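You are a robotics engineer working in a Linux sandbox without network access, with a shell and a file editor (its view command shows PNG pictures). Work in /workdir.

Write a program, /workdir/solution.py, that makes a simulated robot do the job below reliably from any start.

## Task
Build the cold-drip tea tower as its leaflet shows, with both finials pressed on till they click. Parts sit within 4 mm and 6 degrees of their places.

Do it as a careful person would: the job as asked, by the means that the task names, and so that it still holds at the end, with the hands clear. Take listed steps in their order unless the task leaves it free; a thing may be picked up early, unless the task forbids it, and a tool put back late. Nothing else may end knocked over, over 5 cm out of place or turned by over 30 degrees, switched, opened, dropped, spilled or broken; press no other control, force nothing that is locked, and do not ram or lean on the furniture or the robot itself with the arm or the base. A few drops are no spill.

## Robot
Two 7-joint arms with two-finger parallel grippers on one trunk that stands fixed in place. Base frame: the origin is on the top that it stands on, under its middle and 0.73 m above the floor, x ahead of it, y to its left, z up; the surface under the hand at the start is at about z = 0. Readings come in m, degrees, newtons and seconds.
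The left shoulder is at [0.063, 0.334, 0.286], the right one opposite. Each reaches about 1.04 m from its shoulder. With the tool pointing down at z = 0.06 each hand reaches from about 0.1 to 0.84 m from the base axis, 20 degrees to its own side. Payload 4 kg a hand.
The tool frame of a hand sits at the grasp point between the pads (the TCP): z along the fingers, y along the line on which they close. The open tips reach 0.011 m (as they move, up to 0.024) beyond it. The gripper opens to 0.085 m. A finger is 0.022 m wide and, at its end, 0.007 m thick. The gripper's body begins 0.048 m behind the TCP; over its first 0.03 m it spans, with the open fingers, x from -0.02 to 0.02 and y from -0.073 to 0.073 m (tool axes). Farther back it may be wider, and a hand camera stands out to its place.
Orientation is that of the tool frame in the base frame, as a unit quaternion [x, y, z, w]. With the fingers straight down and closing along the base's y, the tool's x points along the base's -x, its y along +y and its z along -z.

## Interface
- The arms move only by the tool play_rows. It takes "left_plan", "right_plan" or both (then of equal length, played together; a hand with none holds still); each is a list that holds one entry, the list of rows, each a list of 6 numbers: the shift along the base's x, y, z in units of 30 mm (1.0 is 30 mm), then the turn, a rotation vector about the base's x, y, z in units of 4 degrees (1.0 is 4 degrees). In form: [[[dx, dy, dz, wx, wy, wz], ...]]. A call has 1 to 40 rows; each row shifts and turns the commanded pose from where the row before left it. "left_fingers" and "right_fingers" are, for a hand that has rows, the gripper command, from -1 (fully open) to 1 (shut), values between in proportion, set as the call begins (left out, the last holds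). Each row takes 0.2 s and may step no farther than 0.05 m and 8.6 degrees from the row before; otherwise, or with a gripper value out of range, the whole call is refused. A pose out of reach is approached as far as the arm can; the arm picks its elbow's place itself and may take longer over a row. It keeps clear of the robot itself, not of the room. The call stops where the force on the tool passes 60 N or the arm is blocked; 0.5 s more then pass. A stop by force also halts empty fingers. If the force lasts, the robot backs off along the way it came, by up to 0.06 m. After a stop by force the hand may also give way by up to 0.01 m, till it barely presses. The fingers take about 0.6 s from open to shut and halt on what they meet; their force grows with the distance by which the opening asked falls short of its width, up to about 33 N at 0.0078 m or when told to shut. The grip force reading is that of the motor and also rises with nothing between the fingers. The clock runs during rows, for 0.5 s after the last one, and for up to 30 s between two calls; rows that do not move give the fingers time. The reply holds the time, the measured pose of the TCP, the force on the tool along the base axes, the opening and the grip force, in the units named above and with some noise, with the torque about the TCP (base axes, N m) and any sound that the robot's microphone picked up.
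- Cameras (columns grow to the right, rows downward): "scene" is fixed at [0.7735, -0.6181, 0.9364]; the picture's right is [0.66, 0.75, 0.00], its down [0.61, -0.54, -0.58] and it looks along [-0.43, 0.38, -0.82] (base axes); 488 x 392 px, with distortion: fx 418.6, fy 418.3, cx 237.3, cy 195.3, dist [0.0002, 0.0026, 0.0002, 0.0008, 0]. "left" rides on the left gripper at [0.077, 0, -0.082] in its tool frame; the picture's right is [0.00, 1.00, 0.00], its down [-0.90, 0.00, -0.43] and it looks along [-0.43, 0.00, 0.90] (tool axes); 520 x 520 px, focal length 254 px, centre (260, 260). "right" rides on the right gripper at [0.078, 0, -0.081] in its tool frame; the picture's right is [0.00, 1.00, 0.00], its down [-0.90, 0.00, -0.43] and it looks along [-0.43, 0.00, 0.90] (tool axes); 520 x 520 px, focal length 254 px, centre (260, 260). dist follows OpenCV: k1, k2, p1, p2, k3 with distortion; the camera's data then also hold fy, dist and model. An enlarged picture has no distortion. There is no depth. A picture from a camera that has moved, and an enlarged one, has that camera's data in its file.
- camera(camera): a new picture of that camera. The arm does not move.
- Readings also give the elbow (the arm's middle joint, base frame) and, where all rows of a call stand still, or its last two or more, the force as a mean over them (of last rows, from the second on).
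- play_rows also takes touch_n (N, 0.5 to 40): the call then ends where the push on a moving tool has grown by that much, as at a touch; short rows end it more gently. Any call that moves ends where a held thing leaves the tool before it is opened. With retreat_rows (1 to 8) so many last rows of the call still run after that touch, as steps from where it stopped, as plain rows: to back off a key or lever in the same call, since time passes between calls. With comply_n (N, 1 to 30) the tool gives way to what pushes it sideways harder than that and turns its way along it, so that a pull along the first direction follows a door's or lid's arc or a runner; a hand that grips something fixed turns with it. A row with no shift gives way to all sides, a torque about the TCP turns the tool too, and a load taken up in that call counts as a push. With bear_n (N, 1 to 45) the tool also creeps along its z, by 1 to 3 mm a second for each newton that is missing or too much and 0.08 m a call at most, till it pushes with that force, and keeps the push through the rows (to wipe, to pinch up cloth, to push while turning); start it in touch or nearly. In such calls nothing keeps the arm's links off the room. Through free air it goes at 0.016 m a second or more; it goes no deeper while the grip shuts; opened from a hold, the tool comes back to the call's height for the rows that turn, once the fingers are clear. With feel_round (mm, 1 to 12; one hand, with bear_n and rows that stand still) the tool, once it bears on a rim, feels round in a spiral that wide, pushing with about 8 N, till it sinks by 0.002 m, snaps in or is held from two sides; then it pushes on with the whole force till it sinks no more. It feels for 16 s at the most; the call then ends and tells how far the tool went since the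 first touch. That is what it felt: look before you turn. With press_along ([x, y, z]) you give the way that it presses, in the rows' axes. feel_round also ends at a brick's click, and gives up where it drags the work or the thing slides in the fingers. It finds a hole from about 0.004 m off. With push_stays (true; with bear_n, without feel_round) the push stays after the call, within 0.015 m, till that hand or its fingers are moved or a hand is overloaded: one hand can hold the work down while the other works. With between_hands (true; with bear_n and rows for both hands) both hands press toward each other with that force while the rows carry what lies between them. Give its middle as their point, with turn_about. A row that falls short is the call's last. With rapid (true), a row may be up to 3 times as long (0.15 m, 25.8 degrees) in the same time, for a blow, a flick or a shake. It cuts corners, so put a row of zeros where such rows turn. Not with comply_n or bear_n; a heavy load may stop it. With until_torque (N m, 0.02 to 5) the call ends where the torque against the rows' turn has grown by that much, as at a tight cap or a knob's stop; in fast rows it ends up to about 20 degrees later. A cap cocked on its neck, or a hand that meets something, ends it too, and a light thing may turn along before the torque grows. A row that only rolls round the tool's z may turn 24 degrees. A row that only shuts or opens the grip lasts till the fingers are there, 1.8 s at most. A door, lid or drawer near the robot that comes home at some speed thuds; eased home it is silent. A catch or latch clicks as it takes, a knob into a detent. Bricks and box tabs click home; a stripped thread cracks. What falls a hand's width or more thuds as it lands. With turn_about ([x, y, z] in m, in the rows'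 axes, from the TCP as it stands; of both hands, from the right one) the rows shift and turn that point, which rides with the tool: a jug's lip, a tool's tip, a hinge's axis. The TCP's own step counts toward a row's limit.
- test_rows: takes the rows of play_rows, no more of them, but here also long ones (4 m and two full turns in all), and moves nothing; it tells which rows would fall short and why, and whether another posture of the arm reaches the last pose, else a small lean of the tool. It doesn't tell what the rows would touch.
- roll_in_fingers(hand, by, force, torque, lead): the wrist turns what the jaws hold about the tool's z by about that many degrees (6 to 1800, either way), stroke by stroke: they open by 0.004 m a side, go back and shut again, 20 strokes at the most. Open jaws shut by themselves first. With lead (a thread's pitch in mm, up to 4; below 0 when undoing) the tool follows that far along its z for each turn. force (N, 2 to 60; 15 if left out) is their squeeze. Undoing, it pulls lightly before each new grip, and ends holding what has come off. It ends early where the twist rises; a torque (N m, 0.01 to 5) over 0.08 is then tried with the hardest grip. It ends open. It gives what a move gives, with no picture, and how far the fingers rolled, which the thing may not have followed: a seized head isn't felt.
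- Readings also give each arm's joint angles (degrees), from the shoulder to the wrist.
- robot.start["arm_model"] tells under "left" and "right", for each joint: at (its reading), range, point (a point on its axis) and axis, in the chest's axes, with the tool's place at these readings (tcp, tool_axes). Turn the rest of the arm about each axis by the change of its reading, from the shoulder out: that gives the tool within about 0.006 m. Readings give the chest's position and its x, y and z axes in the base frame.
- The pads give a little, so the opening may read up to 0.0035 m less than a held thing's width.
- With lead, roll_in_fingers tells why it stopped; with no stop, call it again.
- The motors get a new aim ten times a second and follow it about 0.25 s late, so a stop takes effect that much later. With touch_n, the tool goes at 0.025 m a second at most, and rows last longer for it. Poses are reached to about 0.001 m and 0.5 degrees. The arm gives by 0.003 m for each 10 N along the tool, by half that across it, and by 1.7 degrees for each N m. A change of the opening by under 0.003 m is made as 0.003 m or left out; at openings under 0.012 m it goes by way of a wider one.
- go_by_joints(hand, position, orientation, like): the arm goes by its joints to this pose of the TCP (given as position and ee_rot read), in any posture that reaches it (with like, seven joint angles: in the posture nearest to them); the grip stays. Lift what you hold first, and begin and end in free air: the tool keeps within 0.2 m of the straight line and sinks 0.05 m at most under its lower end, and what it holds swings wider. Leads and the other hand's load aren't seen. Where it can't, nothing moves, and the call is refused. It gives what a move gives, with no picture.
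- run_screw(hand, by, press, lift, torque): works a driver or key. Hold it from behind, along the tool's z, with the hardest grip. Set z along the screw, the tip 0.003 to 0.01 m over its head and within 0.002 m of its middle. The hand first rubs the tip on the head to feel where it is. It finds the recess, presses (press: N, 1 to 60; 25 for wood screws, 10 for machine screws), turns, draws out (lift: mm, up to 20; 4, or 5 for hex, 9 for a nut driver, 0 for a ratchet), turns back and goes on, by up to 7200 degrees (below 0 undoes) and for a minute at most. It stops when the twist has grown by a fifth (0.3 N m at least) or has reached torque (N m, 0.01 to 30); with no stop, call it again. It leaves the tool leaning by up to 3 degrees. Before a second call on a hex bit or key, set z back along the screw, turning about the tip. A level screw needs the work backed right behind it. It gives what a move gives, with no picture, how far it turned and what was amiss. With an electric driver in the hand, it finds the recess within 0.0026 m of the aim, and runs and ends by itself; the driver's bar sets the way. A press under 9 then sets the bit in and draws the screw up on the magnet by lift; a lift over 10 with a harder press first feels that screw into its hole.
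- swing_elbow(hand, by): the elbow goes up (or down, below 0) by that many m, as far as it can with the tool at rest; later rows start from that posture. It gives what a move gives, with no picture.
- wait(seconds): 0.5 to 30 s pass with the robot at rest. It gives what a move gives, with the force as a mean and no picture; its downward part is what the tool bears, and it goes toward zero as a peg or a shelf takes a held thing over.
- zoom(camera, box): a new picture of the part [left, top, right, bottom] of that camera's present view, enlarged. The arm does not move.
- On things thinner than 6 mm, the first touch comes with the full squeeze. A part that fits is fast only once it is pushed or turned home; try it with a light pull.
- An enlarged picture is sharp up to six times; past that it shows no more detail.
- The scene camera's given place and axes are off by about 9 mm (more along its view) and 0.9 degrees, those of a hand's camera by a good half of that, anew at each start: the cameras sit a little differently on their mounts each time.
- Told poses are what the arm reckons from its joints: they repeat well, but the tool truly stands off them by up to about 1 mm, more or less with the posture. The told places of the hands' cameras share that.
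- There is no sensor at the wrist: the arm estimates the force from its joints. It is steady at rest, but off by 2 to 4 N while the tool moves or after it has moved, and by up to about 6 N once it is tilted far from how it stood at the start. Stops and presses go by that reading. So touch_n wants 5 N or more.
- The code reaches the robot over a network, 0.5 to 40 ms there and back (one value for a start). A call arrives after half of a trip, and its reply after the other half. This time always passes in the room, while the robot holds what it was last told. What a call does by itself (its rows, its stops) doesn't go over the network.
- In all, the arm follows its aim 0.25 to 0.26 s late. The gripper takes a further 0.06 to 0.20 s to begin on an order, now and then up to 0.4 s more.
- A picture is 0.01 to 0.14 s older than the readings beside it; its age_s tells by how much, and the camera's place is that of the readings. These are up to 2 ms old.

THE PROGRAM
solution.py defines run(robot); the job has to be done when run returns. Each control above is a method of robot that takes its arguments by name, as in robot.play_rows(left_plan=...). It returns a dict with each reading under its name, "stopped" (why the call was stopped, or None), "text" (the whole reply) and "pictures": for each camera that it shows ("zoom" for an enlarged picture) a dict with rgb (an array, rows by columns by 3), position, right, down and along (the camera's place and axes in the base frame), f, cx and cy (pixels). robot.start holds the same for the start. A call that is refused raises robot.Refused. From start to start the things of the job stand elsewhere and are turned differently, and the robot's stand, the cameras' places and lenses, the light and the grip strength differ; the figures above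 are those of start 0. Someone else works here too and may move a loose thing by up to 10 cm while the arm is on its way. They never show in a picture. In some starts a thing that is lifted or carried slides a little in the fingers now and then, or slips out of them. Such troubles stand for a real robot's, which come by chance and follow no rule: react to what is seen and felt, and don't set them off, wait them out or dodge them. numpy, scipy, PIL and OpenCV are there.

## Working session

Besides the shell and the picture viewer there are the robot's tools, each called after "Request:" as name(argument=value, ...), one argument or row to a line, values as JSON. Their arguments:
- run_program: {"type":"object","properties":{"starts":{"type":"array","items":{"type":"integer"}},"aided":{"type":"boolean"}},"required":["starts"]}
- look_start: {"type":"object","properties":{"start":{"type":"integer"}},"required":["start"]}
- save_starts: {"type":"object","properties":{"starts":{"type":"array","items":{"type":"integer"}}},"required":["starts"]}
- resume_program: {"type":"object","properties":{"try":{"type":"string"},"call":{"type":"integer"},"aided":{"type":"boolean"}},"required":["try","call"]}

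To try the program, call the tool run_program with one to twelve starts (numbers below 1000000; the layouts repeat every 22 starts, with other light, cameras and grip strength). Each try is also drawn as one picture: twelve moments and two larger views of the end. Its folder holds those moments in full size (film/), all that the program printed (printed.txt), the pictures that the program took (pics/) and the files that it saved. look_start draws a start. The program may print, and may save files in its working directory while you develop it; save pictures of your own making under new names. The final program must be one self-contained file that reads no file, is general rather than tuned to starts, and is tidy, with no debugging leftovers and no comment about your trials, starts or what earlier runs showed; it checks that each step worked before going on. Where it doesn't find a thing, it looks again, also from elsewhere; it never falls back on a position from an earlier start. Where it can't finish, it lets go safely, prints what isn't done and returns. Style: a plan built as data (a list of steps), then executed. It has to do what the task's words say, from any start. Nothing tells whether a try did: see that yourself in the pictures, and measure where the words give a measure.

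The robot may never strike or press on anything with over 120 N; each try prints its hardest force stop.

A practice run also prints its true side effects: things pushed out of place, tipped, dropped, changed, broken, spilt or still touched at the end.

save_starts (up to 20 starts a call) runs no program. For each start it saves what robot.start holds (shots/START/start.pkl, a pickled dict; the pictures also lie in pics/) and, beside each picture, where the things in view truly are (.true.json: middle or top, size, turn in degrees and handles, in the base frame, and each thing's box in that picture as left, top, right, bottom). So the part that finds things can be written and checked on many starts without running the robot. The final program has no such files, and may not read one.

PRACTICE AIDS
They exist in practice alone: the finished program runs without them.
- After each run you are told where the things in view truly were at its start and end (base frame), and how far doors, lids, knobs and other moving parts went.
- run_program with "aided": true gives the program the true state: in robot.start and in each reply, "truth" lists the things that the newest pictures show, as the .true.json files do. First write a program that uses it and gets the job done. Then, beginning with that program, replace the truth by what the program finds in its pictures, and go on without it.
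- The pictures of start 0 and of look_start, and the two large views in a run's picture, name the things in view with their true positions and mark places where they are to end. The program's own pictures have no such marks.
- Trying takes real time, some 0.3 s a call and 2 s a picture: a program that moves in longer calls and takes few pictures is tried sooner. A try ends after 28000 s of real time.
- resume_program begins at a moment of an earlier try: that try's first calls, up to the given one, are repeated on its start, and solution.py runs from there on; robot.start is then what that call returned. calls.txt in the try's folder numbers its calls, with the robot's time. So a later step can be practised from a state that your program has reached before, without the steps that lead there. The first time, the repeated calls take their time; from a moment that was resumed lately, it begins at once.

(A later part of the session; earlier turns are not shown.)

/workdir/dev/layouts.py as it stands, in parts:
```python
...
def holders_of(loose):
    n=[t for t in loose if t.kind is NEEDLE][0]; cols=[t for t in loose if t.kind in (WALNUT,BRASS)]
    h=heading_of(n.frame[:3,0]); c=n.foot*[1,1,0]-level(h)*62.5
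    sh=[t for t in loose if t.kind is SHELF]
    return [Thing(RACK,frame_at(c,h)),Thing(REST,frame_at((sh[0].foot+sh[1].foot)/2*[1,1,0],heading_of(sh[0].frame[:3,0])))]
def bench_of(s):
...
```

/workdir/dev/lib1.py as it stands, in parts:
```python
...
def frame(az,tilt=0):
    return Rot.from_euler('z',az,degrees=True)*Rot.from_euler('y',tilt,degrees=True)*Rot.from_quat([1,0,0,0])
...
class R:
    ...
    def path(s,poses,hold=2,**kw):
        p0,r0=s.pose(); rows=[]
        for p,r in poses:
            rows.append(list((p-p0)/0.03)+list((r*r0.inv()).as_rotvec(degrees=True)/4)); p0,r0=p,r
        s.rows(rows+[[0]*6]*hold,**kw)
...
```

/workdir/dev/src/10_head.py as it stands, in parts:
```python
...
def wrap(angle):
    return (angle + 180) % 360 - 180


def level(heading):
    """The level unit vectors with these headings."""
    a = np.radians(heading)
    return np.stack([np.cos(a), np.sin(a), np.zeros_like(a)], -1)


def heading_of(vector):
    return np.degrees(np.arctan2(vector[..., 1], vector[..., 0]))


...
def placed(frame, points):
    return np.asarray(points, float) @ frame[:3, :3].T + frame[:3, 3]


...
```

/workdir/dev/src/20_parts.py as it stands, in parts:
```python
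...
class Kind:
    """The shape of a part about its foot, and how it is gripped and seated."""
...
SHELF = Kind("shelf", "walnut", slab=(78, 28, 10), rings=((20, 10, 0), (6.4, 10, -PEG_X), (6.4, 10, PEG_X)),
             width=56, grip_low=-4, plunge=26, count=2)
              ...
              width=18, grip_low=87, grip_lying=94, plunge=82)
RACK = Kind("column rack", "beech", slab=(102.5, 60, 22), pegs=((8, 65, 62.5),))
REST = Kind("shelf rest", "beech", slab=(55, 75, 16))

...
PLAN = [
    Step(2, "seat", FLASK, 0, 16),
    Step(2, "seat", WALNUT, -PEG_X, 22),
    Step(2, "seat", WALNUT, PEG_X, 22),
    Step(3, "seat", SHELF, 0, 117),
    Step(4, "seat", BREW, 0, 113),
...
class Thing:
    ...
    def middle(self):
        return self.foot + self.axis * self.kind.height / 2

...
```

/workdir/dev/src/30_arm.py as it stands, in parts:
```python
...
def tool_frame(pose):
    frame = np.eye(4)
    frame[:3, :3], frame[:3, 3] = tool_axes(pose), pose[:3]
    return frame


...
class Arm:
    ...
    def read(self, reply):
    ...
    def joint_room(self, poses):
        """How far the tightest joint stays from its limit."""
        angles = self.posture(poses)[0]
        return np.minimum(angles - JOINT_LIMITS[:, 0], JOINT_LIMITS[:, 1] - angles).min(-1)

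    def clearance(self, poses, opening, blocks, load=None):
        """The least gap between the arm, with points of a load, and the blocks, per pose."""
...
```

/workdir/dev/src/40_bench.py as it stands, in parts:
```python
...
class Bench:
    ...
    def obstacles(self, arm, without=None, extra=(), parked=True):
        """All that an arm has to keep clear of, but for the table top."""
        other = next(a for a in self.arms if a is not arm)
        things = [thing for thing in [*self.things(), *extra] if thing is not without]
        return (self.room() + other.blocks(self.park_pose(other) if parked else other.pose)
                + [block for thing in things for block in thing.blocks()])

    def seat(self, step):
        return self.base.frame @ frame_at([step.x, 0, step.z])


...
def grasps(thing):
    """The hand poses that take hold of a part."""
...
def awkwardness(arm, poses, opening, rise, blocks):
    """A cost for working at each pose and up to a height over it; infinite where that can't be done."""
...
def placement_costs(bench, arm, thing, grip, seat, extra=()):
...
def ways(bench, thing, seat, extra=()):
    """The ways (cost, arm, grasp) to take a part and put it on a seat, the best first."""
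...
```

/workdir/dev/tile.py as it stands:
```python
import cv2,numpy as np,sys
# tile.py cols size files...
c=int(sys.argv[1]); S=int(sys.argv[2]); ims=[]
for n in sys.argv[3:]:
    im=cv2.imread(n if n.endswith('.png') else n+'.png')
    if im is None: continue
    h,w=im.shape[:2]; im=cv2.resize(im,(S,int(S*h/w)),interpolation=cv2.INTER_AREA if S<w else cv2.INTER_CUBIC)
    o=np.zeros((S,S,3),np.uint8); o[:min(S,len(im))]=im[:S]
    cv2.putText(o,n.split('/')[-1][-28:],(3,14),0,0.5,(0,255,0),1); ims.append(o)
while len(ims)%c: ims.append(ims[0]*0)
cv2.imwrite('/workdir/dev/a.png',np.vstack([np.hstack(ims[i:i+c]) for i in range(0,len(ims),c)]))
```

View /workdir/dev/b.png

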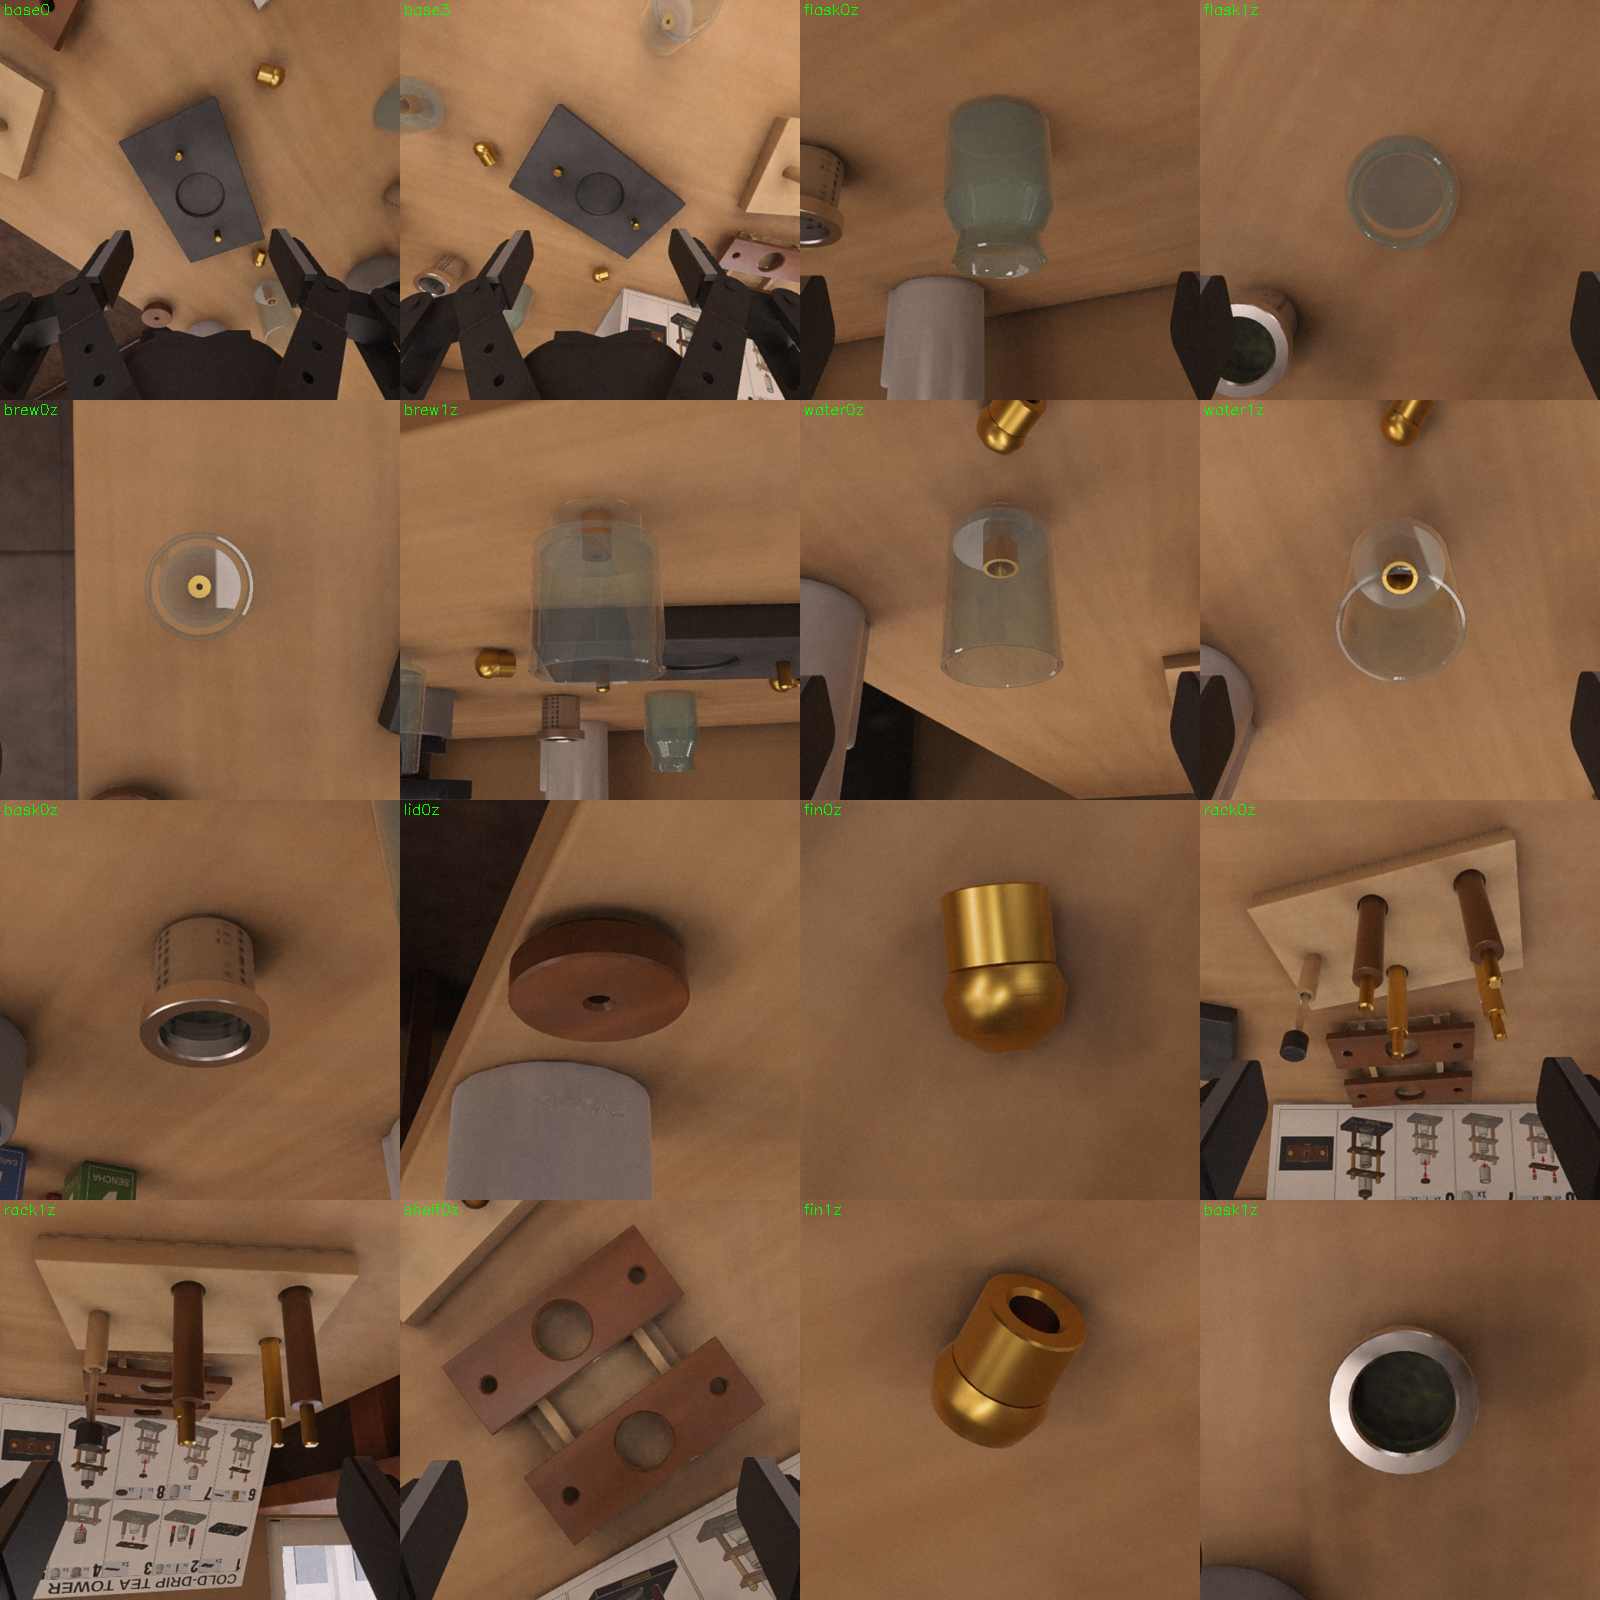

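```bash
cd /workdir; python dev/tile.py 4 380 runs/007_start1/{flask_h,walnut_a_h,walnut_b_e,shelf_a_h,brew_h,basket_h,brass_a_h,shelf_b_h} runs/008_start1/{f1,f3,f4,f6} runs/010_start1/{water_h,lid_h,n_h,side}; python dev/tile.py 6 250 shots/{0..21}/pics/000_scene.png >/dev/null; cp dev/a.png dev/b.png;  python dev/tile.py 4 380 runs/007_start1/{flask_h,walnut_a_h,walnut_b_e,shelf_a_h,brew_h,basket_h,brass_a_h,shelf_b_h} runs/008_start1/{f1,f3,f4,f6} runs/010_start1/{water_h,lid_h,n_h,side}
```

```text
(no output)
```

View /workdir/dev/a.png

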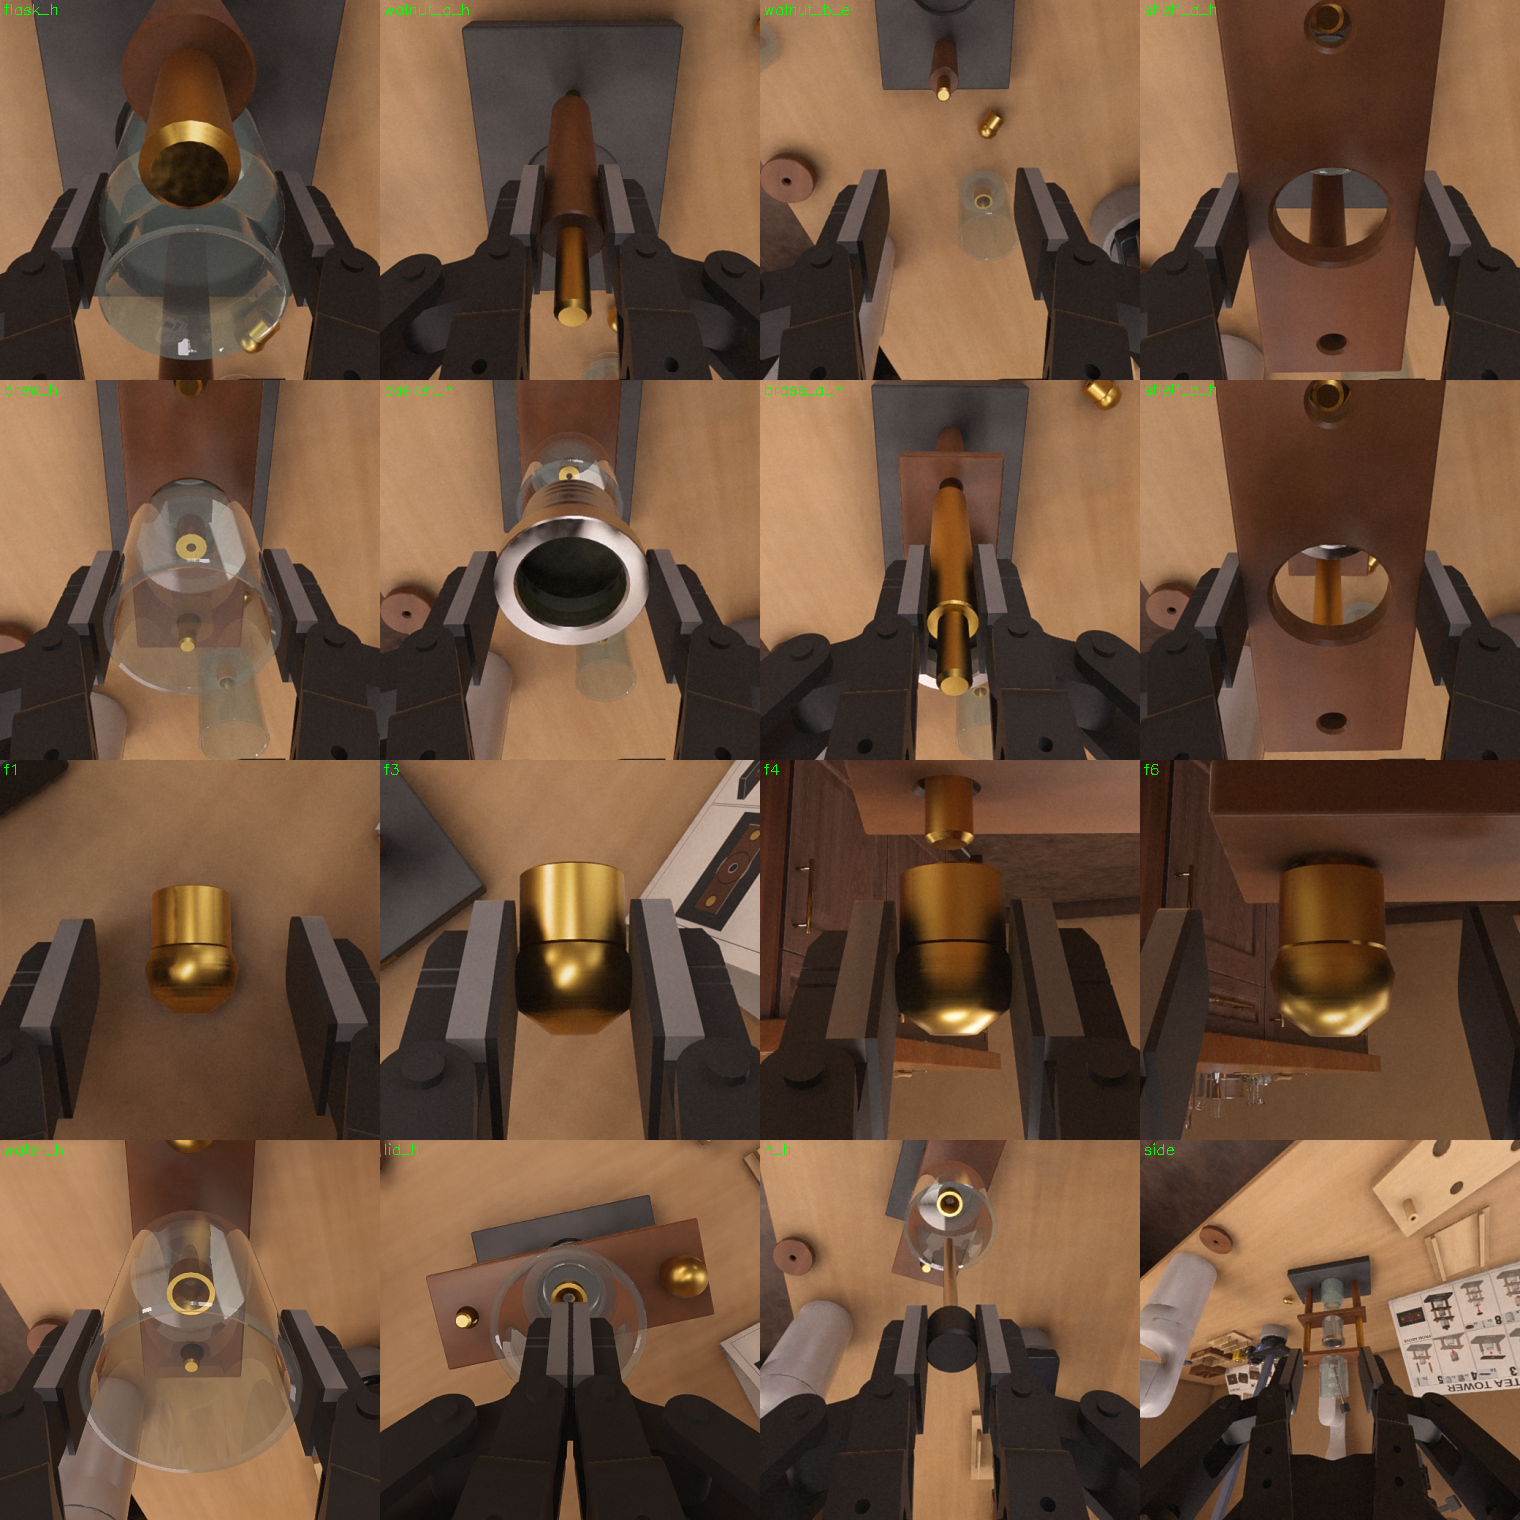

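View /workdir/dev/b.png

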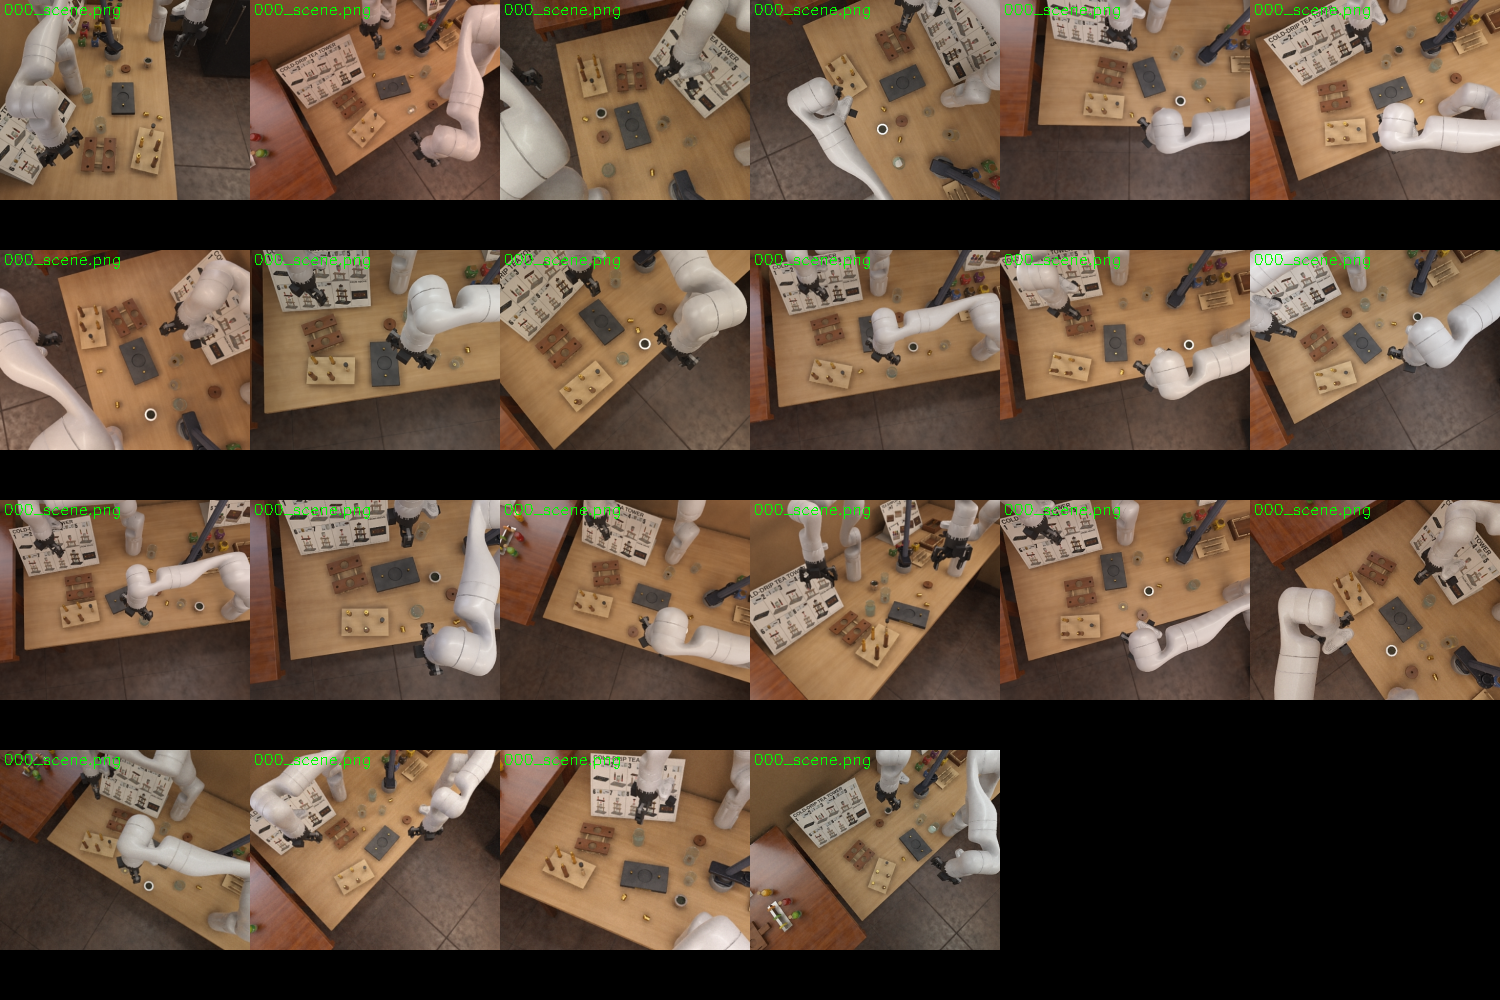

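```bash
cd /workdir; python - <<'E'
import re
p='dev/src/20_parts.py'; s=open(p).read()
s=s.replace('pegs=((8, 65, 62.5),))','pegs=((8, 65, 73),))').replace('REST = Kind("shelf rest", "beech", slab=(55, 75, 16))','REST = Kind("shelf rest", "beech", slab=(55, 75, 6))')
open(p,'w').write(s)
p='dev/layouts.py'; s=open(p).read(); s=s.replace('level(h)*62.5','level(h)*73'); open(p,'w').write(s)
E
cat > dev/t1.py <<'E'
import sys; sys.path.insert(0,'/workdir/dev')
from layouts import *
b=bench_of(1)
sh=[t for t in b.loose if t.kind is SHELF]
print(sh[0].frame.round(1), b.holders[1].frame.round(1))
for arm in b.arms:
    P=grasps(sh[0])
    print(arm.name,P.round(0)[:2],arm.joint_room(P).round(0))
    for bl in b.obstacles(arm,sh[0]):
        g=arm.clearance(P,74,[bl])
        if g.min()<10: print(bl.frame[:3,3].round(0),bl.half,g.round(0))
    print(awkwardness(arm,P,74,60,b.obstacles(arm,sh[0])))
    grip=np.linalg.inv(tool_frame(P[0]))@sh[0].frame
    print(placement_costs(b,arm,sh[0],grip,b.seat(PLAN[3])))
E
python dev/t1.py
```

```text
[[-1.00e+00  1.00e-01  0.00e+00  6.12e+02]
 [-1.00e-01 -1.00e+00 -0.00e+00  1.08e+02]
 [-0.00e+00  0.00e+00  1.00e+00  1.60e+01]
 [ 0.00e+00  0.00e+00  0.00e+00  1.00e+00]] [[-1.000e+00  1.000e-01  0.000e+00  6.165e+02]
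 [-1.000e-01 -1.000e+00 -0.000e+00  6.300e+01]
 [-0.000e+00  0.000e+00  1.000e+00  0.000e+00]
 [ 0.000e+00  0.000e+00  0.000e+00  1.000e+00]]
left [[ 612.  108.   32. -174.    0.]
 [ 614.  108.   34. -174.  -15.]] [  8.   3.  18. -12.   6. -13.  41.  18.  35.   6. -12.   5.]
[4.02744465 4.92745683 3.24206871        inf 3.06025767        inf
 2.14741893 2.283744   2.06504299 3.42261948        inf 4.40129715]
(array([[327.        , 123.        , 132.91969688, -17.        ,
         -0.        ],
       [327.        , 123.        , 132.91969688, 163.        ,
         -0.        ]]), array([1.06030326, 5.03838868]))
right [[ 612.  108.   32. -174.    0.]
 [ 614.  108.   34. -174.  -15.]] [ 12. -12.  24. -12.  17. -12.  20.  36. -12.  17. -12.  16.]
[3.69423617        inf 3.20632345        inf 2.84396515        inf
 2.36263017 2.12976695        inf 2.51997935        inf 3.12191951]
(array([[327.        , 123.        , 132.91969688, -17.        ,
         -0.        ],
       [327.        , 123.        , 132.91969688, 163.        ,
         -0.        ]]), array([1.26281545, 1.55071462]))
```

```bash
cd /workdir; time python dev/layouts.py
```

```text
0 flas:l30/4.9 waln:r0/2.6 waln:r0/3.1 shel:r15/4.0 brew:l0/2.1 leaf:r0/3.1 bras:r0/2.3 bras:r0/2.7 shel:r0/3.6 fini:r0/6.6 fini:l0/7.1 wate:r0/2.3 lid:l0/3.9 drip:r0/4.6 2s
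1 flas:r15/2.6 waln:l0/2.5 waln:l0/2.2 shel:l0/3.3 brew:r0/2.2 leaf:l0/3.0 bras:l0/2.1 bras:l0/1.9 shel:l0/3.1 fini:l-42/6.7 fini:r0/8.1 wate:r0/2.5 lid:r15/5.0 drip:l0/4.6 2s
2 flas:r30/4.6 waln:l0/2.1 waln:l0/2.6 shel:l0/3.3 brew:l0/2.2 leaf:r0/2.9 bras:l0/2.0 bras:l0/2.2 shel:l0/3.1 fini:r-15/7.1 fini:l30/7.6 wate:l0/1.9 lid:r0/3.3 drip:l0/4.6 3s
{'name': 'column rack', 'centre': [0.583, -0.253, 0.033], 'size': [0.205, 0.12, 0.065], 'yaw': 144.0, 'tilt': 0, 'foot_top_z': [0.0, 0.065], 'box': [320, 233, 449, 330]} [ 583.05824059 -252.90832342    0.        ]
walnut column [-67.1 -35.1   6.5]
brass column [-67.5  35.1   6. ]
walnut column [  7.3 -35.4   6.5]
brass column [ 7.7 35.4  6. ]
drip needle [73.  0. 20.]
3 flas:r15/2.7 waln:r0/2.5 waln:r15/3.5 shel:r15/3.9 brew:l15/3.9 leaf:r0/3.4 bras:r0/2.1 bras:r0/2.7 shel:r0/3.5 fini:l0/6.4 fini:l30/6.5 wate:r30/5.3 lid:r15/4.1 drip:r0/4.7 2s
4 flas:r0/2.3 waln:r0/2.1 waln:r0/2.9 shel:r15/3.7 brew:r15/2.9 leaf:r0/3.0 bras:r0/2.0 bras:r0/2.4 shel:r15/3.7 fini:r0/6.6 fini:r0/6.6 wate:l0/1.9 lid:r0/3.2 drip:r0/4.6 3s
5 flas:r0/2.6 waln:l0/2.2 waln:l0/3.0 shel:l0/3.4 brew:l0/2.4 leaf:l0/3.3 bras:l0/2.0 bras:l0/2.3 shel:l0/3.2 fini:r0/7.8 fini:NONE wate:l0/1.9 lid:r-15/4.2 drip:l0/4.6 3s
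6 flas:r15/3.2 waln:l0/2.1 waln:l0/2.4 shel:r0/3.3 brew:l0/2.3 leaf:r0/3.1 bras:l0/2.0 bras:l0/2.1 shel:l0/3.2 fini:l30/7.3 fini:NONE wate:l0/1.9 lid:l0/3.8 drip:l0/4.7 3s
7 flas:l0/2.1 waln:r0/2.1 waln:r0/1.9 shel:r0/3.2 brew:r0/2.1 leaf:l0/3.1 bras:r0/1.9 bras:r0/2.0 shel:r0/3.2 fini:r0/6.8 fini:? wate:r0/1.9 lid:l-15/3.9 drip:r0/4.7 3s
8 flas:l0/2.2 waln:l0/2.4 waln:l0/2.2 shel:r0/3.2 brew:? leaf:r0/3.0 bras:l0/2.2 bras:l0/2.1 shel:r0/3.2 fini:r-15/6.5 fini:r0/6.8 wate:l0/2.0 lid:r30/6.2 drip:l0/4.7 2s
9 flas:l0/1.9 waln:r15/3.1 waln:r0/2.1 shel:r15/3.7 brew:r0/2.4 leaf:l0/3.1 bras:r0/2.4 bras:r0/2.1 shel:r0/3.4 fini:l-15/6.4 fini:r-42/6.8 wate:l15/5.4 lid:l0/3.6 drip:r0/4.6 3s
10 flas:r0/2.0 waln:r0/2.0 waln:r0/2.2 shel:r0/3.6 brew:l0/2.6 leaf:r0/2.9 bras:r0/2.0 bras:r0/2.1 shel:r15/3.7 fini:l0/6.5 fini:l30/6.9 wate:l0/2.4 lid:r0/3.5 drip:r0/4.7 3s
11 flas:l15/2.9 waln:r0/2.1 waln:r0/2.3 shel:r0/3.4 brew:l0/2.1 leaf:r0/3.1 bras:r0/2.0 bras:r0/2.3 shel:r0/3.3 fini:l0/6.5 fini:r0/6.6 wate:l15/3.7 lid:l-15/3.7 drip:r0/4.7 3s
12 flas:l0/1.9 waln:r0/2.6 waln:r0/2.2 shel:r15/3.7 brew:r0/2.3 leaf:r0/3.4 bras:r0/2.3 bras:r0/2.1 shel:r15/4.5 fini:l0/6.8 fini:r0/6.9 wate:r30/6.3 lid:l0/3.7 drip:r0/4.6 3s
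13 flas:r0/1.8 waln:l0/2.3 waln:l0/2.2 shel:r0/3.2 brew:? leaf:r0/3.0 bras:l0/2.1 bras:l0/2.0 shel:r0/3.2 fini:r-15/7.1 fini:NONE wate:l0/2.0 lid:r15/4.4 drip:r-15/4.7 3s
14 flas:? waln:r0/2.9 waln:r0/2.5 shel:r0/4.0 brew:l15/4.8 leaf:r0/3.1 bras:r0/2.5 bras:r0/2.4 shel:r0/3.7 fini:l30/6.9 fini:r0/6.8 wate:l15/7.9 lid:r0/3.2 drip:r0/4.6 3s
15 flas:l0/1.9 waln:r0/2.1 waln:r0/2.0 shel:r0/3.5 brew:l0/2.2 leaf:l0/3.3 bras:r0/2.0 bras:r0/2.0 shel:r0/3.3 fini:r0/6.7 fini:r0/6.9 wate:l0/2.0 lid:r0/3.3 drip:l-15/4.7 3s
16 flas:r15/3.2 waln:r0/2.8 waln:r15/5.2 shel:r15/4.1 brew:l0/2.8 leaf:l0/3.4 bras:r0/2.2 bras:r15/3.0 shel:r0/3.7 fini:l0/6.7 fini:NONE wate:l15/3.8 lid:r0/3.4 drip:r0/4.7 2s
17 flas:l0/2.0 waln:l0/2.1 waln:l0/2.5 shel:r0/3.3 brew:r0/2.5 leaf:r0/2.9 bras:l0/2.0 bras:l0/2.1 shel:r0/3.2 fini:r0/6.8 fini:r30/7.3 wate:l15/3.0 lid:r15/5.0 drip:l0/4.7 3s
18 flas:r0/2.5 waln:r0/2.6 waln:r0/2.7 shel:l-15/3.9 brew:l0/2.0 leaf:l0/3.0 bras:r0/2.3 bras:r0/2.5 shel:r15/3.9 fini:l30/7.3 fini:r0/7.0 wate:l0/2.6 lid:l0/4.0 drip:r0/4.6 3s
19 flas:l0/2.0 waln:r0/2.4 waln:r0/2.3 shel:l0/3.1 brew:l0/2.1 leaf:r0/3.1 bras:r0/2.4 bras:r0/2.4 shel:l-15/3.6 fini:l0/6.9 fini:NONE wate:l0/1.9 lid:r0/3.3 drip:l-15/4.7 3s
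20 flas:r0/1.9 waln:l0/2.2 waln:l0/2.7 shel:r0/3.2 brew:r0/2.6 leaf:r0/3.1 bras:l0/2.0 bras:l0/2.2 shel:r0/3.2 fini:r-42/6.4 fini:r0/7.4 wate:l0/2.0 lid:l0/3.3 drip:l0/4.6 3s
21 flas:r30/6.3 waln:l15/3.5 waln:l15/3.0 shel:r0/3.1 brew:r15/3.5 leaf:r0/3.2 bras:l0/2.7 bras:l0/2.3 shel:r0/3.5 fini:r-15/6.2 fini:NONE wate:r0/2.5 lid:l0/3.2 drip:l0/4.7 3s
real	1m1.085s
user	0m58.083s
sys	0m2.458s
```

```bash
cd /workdir; cat > dev/t1.py <<'E'
import sys; sys.path.insert(0,'/workdir/dev')
from layouts import *
for s in (5,6,13,16,19,21):
    b=bench_of(s)
    fins=[t for t in b.loose if t.kind is FINIAL]
    print('==',s,'base',b.base.foot,heading_of(b.base.frame[:3,0]).round())
    for f in fins:
        print(' fin',f.middle.round(),heading_of(f.axis).round(),'local',placed(np.linalg.inv(b.base.frame),f.middle).round(), 'rel heading',wrap(heading_of(f.axis)-heading_of(b.base.frame[:3,0])).round())
    for upto in (0,9):
        b=bench_of(s); fins=[t for t in b.loose if t.kind is FINIAL]
        for st in PLAN[:upto]:
            c=[t for t in b.loose if t.kind is st.kind]
            if c: b.loose.remove(c[0])
            b.built[st]=Thing(st.kind,b.seat(st))
        for f in fins:
            out=[]
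            for arm in b.arms:
                P=grasps(f); c=awkwardness(arm,P,40,50,b.obstacles(arm,f))
                out.append(arm.name[0]+' '+' '.join('%d/%d'%(i//len(TILTS),p[4]) for i,(p,x) in enumerate(zip(P,c)) if np.isfinite(x)))
            print('  upto',upto,out,[len(ways(b,f,b.seat(PLAN[k]))) for k in (9,11)])
E
python dev/t1.py
```

```text
== 5 base [300. 143.   0.] 178.0
 fin [170. 247.  11.] -154.0 local [134. -99.  11.] rel heading 28.0
 fin [310. 266.  11.] 98.0 local [  -6. -123.   11.] rel heading -80.0
  upto 0 ['l ', 'r 0/-30 1/15 1/30'] [0, 0]
  upto 0 ['l 0/-15 1/15 1/30', 'r 0/0 0/-15 0/15 0/-30 0/-42 1/0 1/-15 1/15 1/30'] [4, 4]
  upto 9 ['l ', 'r 0/-30 1/15 1/30'] [0, 0]
  upto 9 ['l 0/-15', 'r 0/0 0/-15 0/15 1/-15'] [3, 3]
== 6 base [ 3.50000000e+02  1.15000000e+02 -3.55271368e-15] -175.0
 fin [355. 305.  11.] 83.0 local [ -22. -189.   11.] rel heading -102.0
 fin [184. 268.  11.] 168.0 local [ 152. -167.   11.] rel heading -17.0
  upto 0 ['l 0/0 0/-15 0/15 0/30 1/0 1/-15 1/15 1/30', 'r 0/0 0/-15 0/-30 0/-42 1/15 1/30'] [6, 6]
  upto 0 ['l 1/30', 'r 0/-30 0/-42 1/15 1/30'] [0, 0]
  upto 9 ['l 0/0 0/-15 0/15 0/30 1/0 1/-15 1/15', 'r 0/0 0/-15 1/15'] [6, 5]
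  upto 9 ['l 1/30', 'r 0/-30 0/-42 1/15 1/30'] [0, 0]
== 13 base [3.80000000e+02 6.90000000e+01 3.55271368e-15] 6.0
 fin [152. 323.  11.] 16.0 local [-200.  276.   11.] rel heading 10.0
 fin [388. 319.  11.] -83.0 local [ 34. 248.  11.] rel heading -89.0
  upto 0 ['l ', 'r '] [0, 0]
  upto 0 ['l 0/0 0/-15 0/15 1/0 1/-15 1/15 1/30', 'r 0/0 0/15 1/0 1/-15'] [8, 8]
  upto 9 ['l ', 'r '] [0, 0]
  upto 9 ['l 0/0 0/-15 0/15 0/30 1/0 1/-15 1/15 1/-30 1/30', 'r 0/0 0/15 0/30 1/0 1/-15 1/-30'] [12, 12]
== 16 base [ 265. -288.    0.] -141.0
 fin [212. -30.  11.] 104.0 local [-121. -234.   11.] rel heading -115.0
 fin [ 57. -63.  11.] -145.0 local [  20. -306.   11.] rel heading -4.0
  upto 0 ['l 1/0 1/15', 'r 0/0 0/15 1/0 1/-15'] [3, 3]
  upto 0 ['l ', 'r '] [0, 0]
  upto 9 ['l 1/0 1/15 1/30', 'r 0/0 0/15 0/30 1/0 1/-15'] [4, 3]
  upto 9 ['l ', 'r '] [0, 0]
== 19 base [400. -61.   0.] -42.0
 fin [107.   9.  11.] 113.0 local [-265. -144.   11.] rel heading 155.0
 fin [ 304. -173.   11.] -163.0 local [   4. -147.   11.] rel heading -121.0
  upto 0 ['l ', 'r '] [0, 0]
  upto 0 ['l 0/0 0/-15 0/-30 0/-42 1/0 1/-15 1/15 1/30', 'r 1/15 1/30'] [3, 3]
  upto 9 ['l ', 'r '] [0, 0]
  upto 9 ['l 0/0 0/-15 1/0 1/-15', 'r '] [3, 3]
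== 21 base [302. 250.   0.] -95.0
 fin [429. 267.  11.] -106.0 local [-28. 125.  11.] rel heading -11.0
 fin [-48. 277.  11.] 72.0 local [   4. -351.   11.] rel heading 167.0
  upto 0 ['l 0/0 0/-15 0/15 0/-30 0/30 0/-42 1/0 1/-15 1/15 1/-30 1/30', 'r 0/15 0/30 1/0 1/-15 1/-30 1/-42'] [10, 11]
  upto 0 ['l ', 'r '] [0, 0]
  upto 9 ['l 0/0 0/-15 0/15 0/-30 0/30 0/-42 1/0 1/-15 1/15 1/-30 1/30', 'r 0/15 0/30 1/0 1/-15 1/-30 1/-42'] [10, 11]
  upto 9 ['l ', 'r '] [0, 0]
```

```bash
cd /workdir; python - <<'E'
import cv2,numpy as np
ims=[]
for s in (10,13,16,19,15,21):
    im=cv2.imread(f'shots/{s}/pics/000_scene.png'); ims.append(cv2.resize(im,(610,490),interpolation=cv2.INTER_CUBIC))
cv2.imwrite('dev/b.png',np.vstack([np.hstack(ims[:3]),np.hstack(ims[3:])]))
E
python dev/tile.py 3 520 runs/006_start1/{mast0,mast1,brew1}; cat dev/elev.py; cat dev/ba.py | head -40
```

```text
import sys; sys.path.insert(0,'/workdir/dev')
from ba import *
def elev(v,c,rmax,z0,z1,px,step=0.01):
    c=np.array([c[0],c[1],0.]); d=c-v.p; d[2]=0; d/=np.linalg.norm(d); s=np.array([d[1],-d[0],0])
    r=np.arange(-rmax,rmax,px); z=np.arange(z1,z0,-px)
    P=c+r[None,:,None]*s+z[:,None,None]*np.array([0,0,1.])
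    uv=v.proj(P).astype('f'); im=cv2.remap(v.im,uv[...,0],uv[...,1],cv2.INTER_CUBIC)
    im=np.clip(im.astype('f')*1.4,0,255).astype('u1'); o=im.copy()
    for a in np.arange(-0.2,0.5,step):
        x=int(round((a+rmax)/px)); y=int(round((z1-a)/px))
        cv2.line(o,(x,0),(x,len(z)),(255,255,0),1); cv2.line(o,(0,y),(len(r),y),(255,255,0),1)
        cv2.putText(im,str(int(round(a*1000))),(0,y-2),0,0.4,(0,255,0),1);cv2.putText(o,str(int(round(a*1000))),(0,y-2),0,0.4,(0,255,0),1)
    return cv2.addWeighted(im,0.75,o,0.25,0)
def stack(ims):
    H=max(len(i) for i in ims); return np.hstack([np.vstack([i,np.zeros((H-len(i),)+i.shape[1:],'u1')]) for i in ims])
if __name__=='__main__':
    D='runs/006_start1/'; x=np.load(D+'cal.npy')
    def L(n):
        v=V(D+n); v.set(x); return v
    a=stack([elev(L('rack1z'),(0.590,0.283),0.02,-0.01,0.135,0.0002),elev(L('rack1z'),(0.680,0.235),0.02,-0.01,0.135,0.0002),elev(L('rack1z'),(0.536,0.232),0.02,-0.01,0.135,0.0002),elev(L('brew1z'),(0.327,0.309),0.035,-0.02,0.09,0.0002),elev(L('water0z'),(0.104,0.157),0.04,-0.02,0.12,0.0002),elev(L('flask0z'),(0.255,-0.118),0.04,-0.02,0.11,0.0002)])
    b=stack([elev(L('bask0z'),(0.14,-0.086),0.04,-0.02,0.08,0.0002),elev(L('lid0z'),(0.187,0.352),0.04,-0.02,0.06,0.0002),elev(L('grip1'),(0.45,0.25),0.13,0.31,0.61,0.0005,0.02),elev(L('grip2'),(0.45,0.25),0.10,0.31,0.61,0.0005,0.02)])
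    W=max(a.shape[1],b.shape[1]); pad=lambda i:np.pad(i,((0,0),(0,W-i.shape[1]),(0,0)))
    cv2.imwrite('dev/a.png',np.vstack([pad(a),pad(b)]))
import numpy as np, cv2, pickle, glob, sys, itertools
from scipy.spatial.transform import Rotation as Rot
from scipy.optimize import least_squares
class V:
    def __init__(s,name):
        d=pickle.load(open(name+'.pkl','rb')); s.name=name; s.d=d
        s.im=cv2.imread(name+'.png'); s.R0=np.stack([d['right'],d['down'],d['along']],1); s.R0=Rot.from_matrix(s.R0).as_matrix(); s.p0=np.array(d['position'])
        s.f=d['f']; s.c=np.array([d['cx'],d['cy']]); s.set(np.zeros(6))
    def set(s,x): s.p=s.p0+s.R0@x[:3]; s.R=s.R0@Rot.from_rotvec(x[3:6]).as_matrix()
    def proj(s,P):
        q=(np.asarray(P)-s.p)@s.R; return q[...,:2]/q[...,2:]*s.f+s.c
    def ray(s,uv):
        uv=np.asarray(uv,float); d=np.concatenate([(uv-s.c)/s.f,np.ones(uv.shape[:-1]+(1,))],-1)@s.R.T; return d/np.linalg.norm(d,axis=-1,keepdims=True)
    def hit(s,uv,z):
        d=s.ray(uv); return s.p+d*((z-s.p[2])/d[...,2:])
if __name__=='__main__':
    D='runs/006_start1/'
    vs=[V(n[:-4]) for n in sorted(glob.glob(D+'*.pkl')) if not n.endswith('z.pkl') and 'grip' not in n]
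    sift=cv2.SIFT_create(3000,contrastThreshold=0.012)
    for v in vs:
        g=cv2.cvtColor(v.im,cv2.COLOR_BGR2GRAY); m=np.ones_like(g); m[295:]=0; m[295:420,190:350]=1
        g=cv2.resize(g,None,fx=2,fy=2,interpolation=cv2.INTER_CUBIC); m=cv2.resize(m,None,fx=2,fy=2)
        k,v.des=sift.detectAndCompute(g,m); v.kp=np.array([p.pt for p in k])/2-0.25-0.125
    M=[]
    for a,b in itertools.combinations(vs,2):
        if np.linalg.norm(a.p-b.p)<0.03: continue
        ms=[m for m,n in cv2.BFMatcher().knnMatch(a.des,b.des,2) if m.distance<0.7*n.distance]
        if not ms: continue
        ua=a.kp[[m.queryIdx for m in ms]]; ub=b.kp[[m.trainIdx for m in ms]]
        M.append((a,b,ua,ub))
    def res(x,M):
        out=[]
        for v in vs: v.set(x)
        for a,b,ua,ub in M:
            da=a.ray(ua+x[6]*0);db=b.ray(ub+x[6]*0); t=b.p-a.p; t/=np.linalg.norm(t); n=np.cross(t,da); n/=np.linalg.norm(n,axis=1)[:,None]
            out.append((n*db).sum(1)*254)
        return out
    x=np.zeros(7)
    for thr in [12,4,2,1.2]:
        M=[(a,b,ua[abs(r)<thr],ub[abs(r)<thr]) for (a,b,ua,ub),r in zip(M,res(x,M)) if (abs(r)<thr).sum()>2]
```

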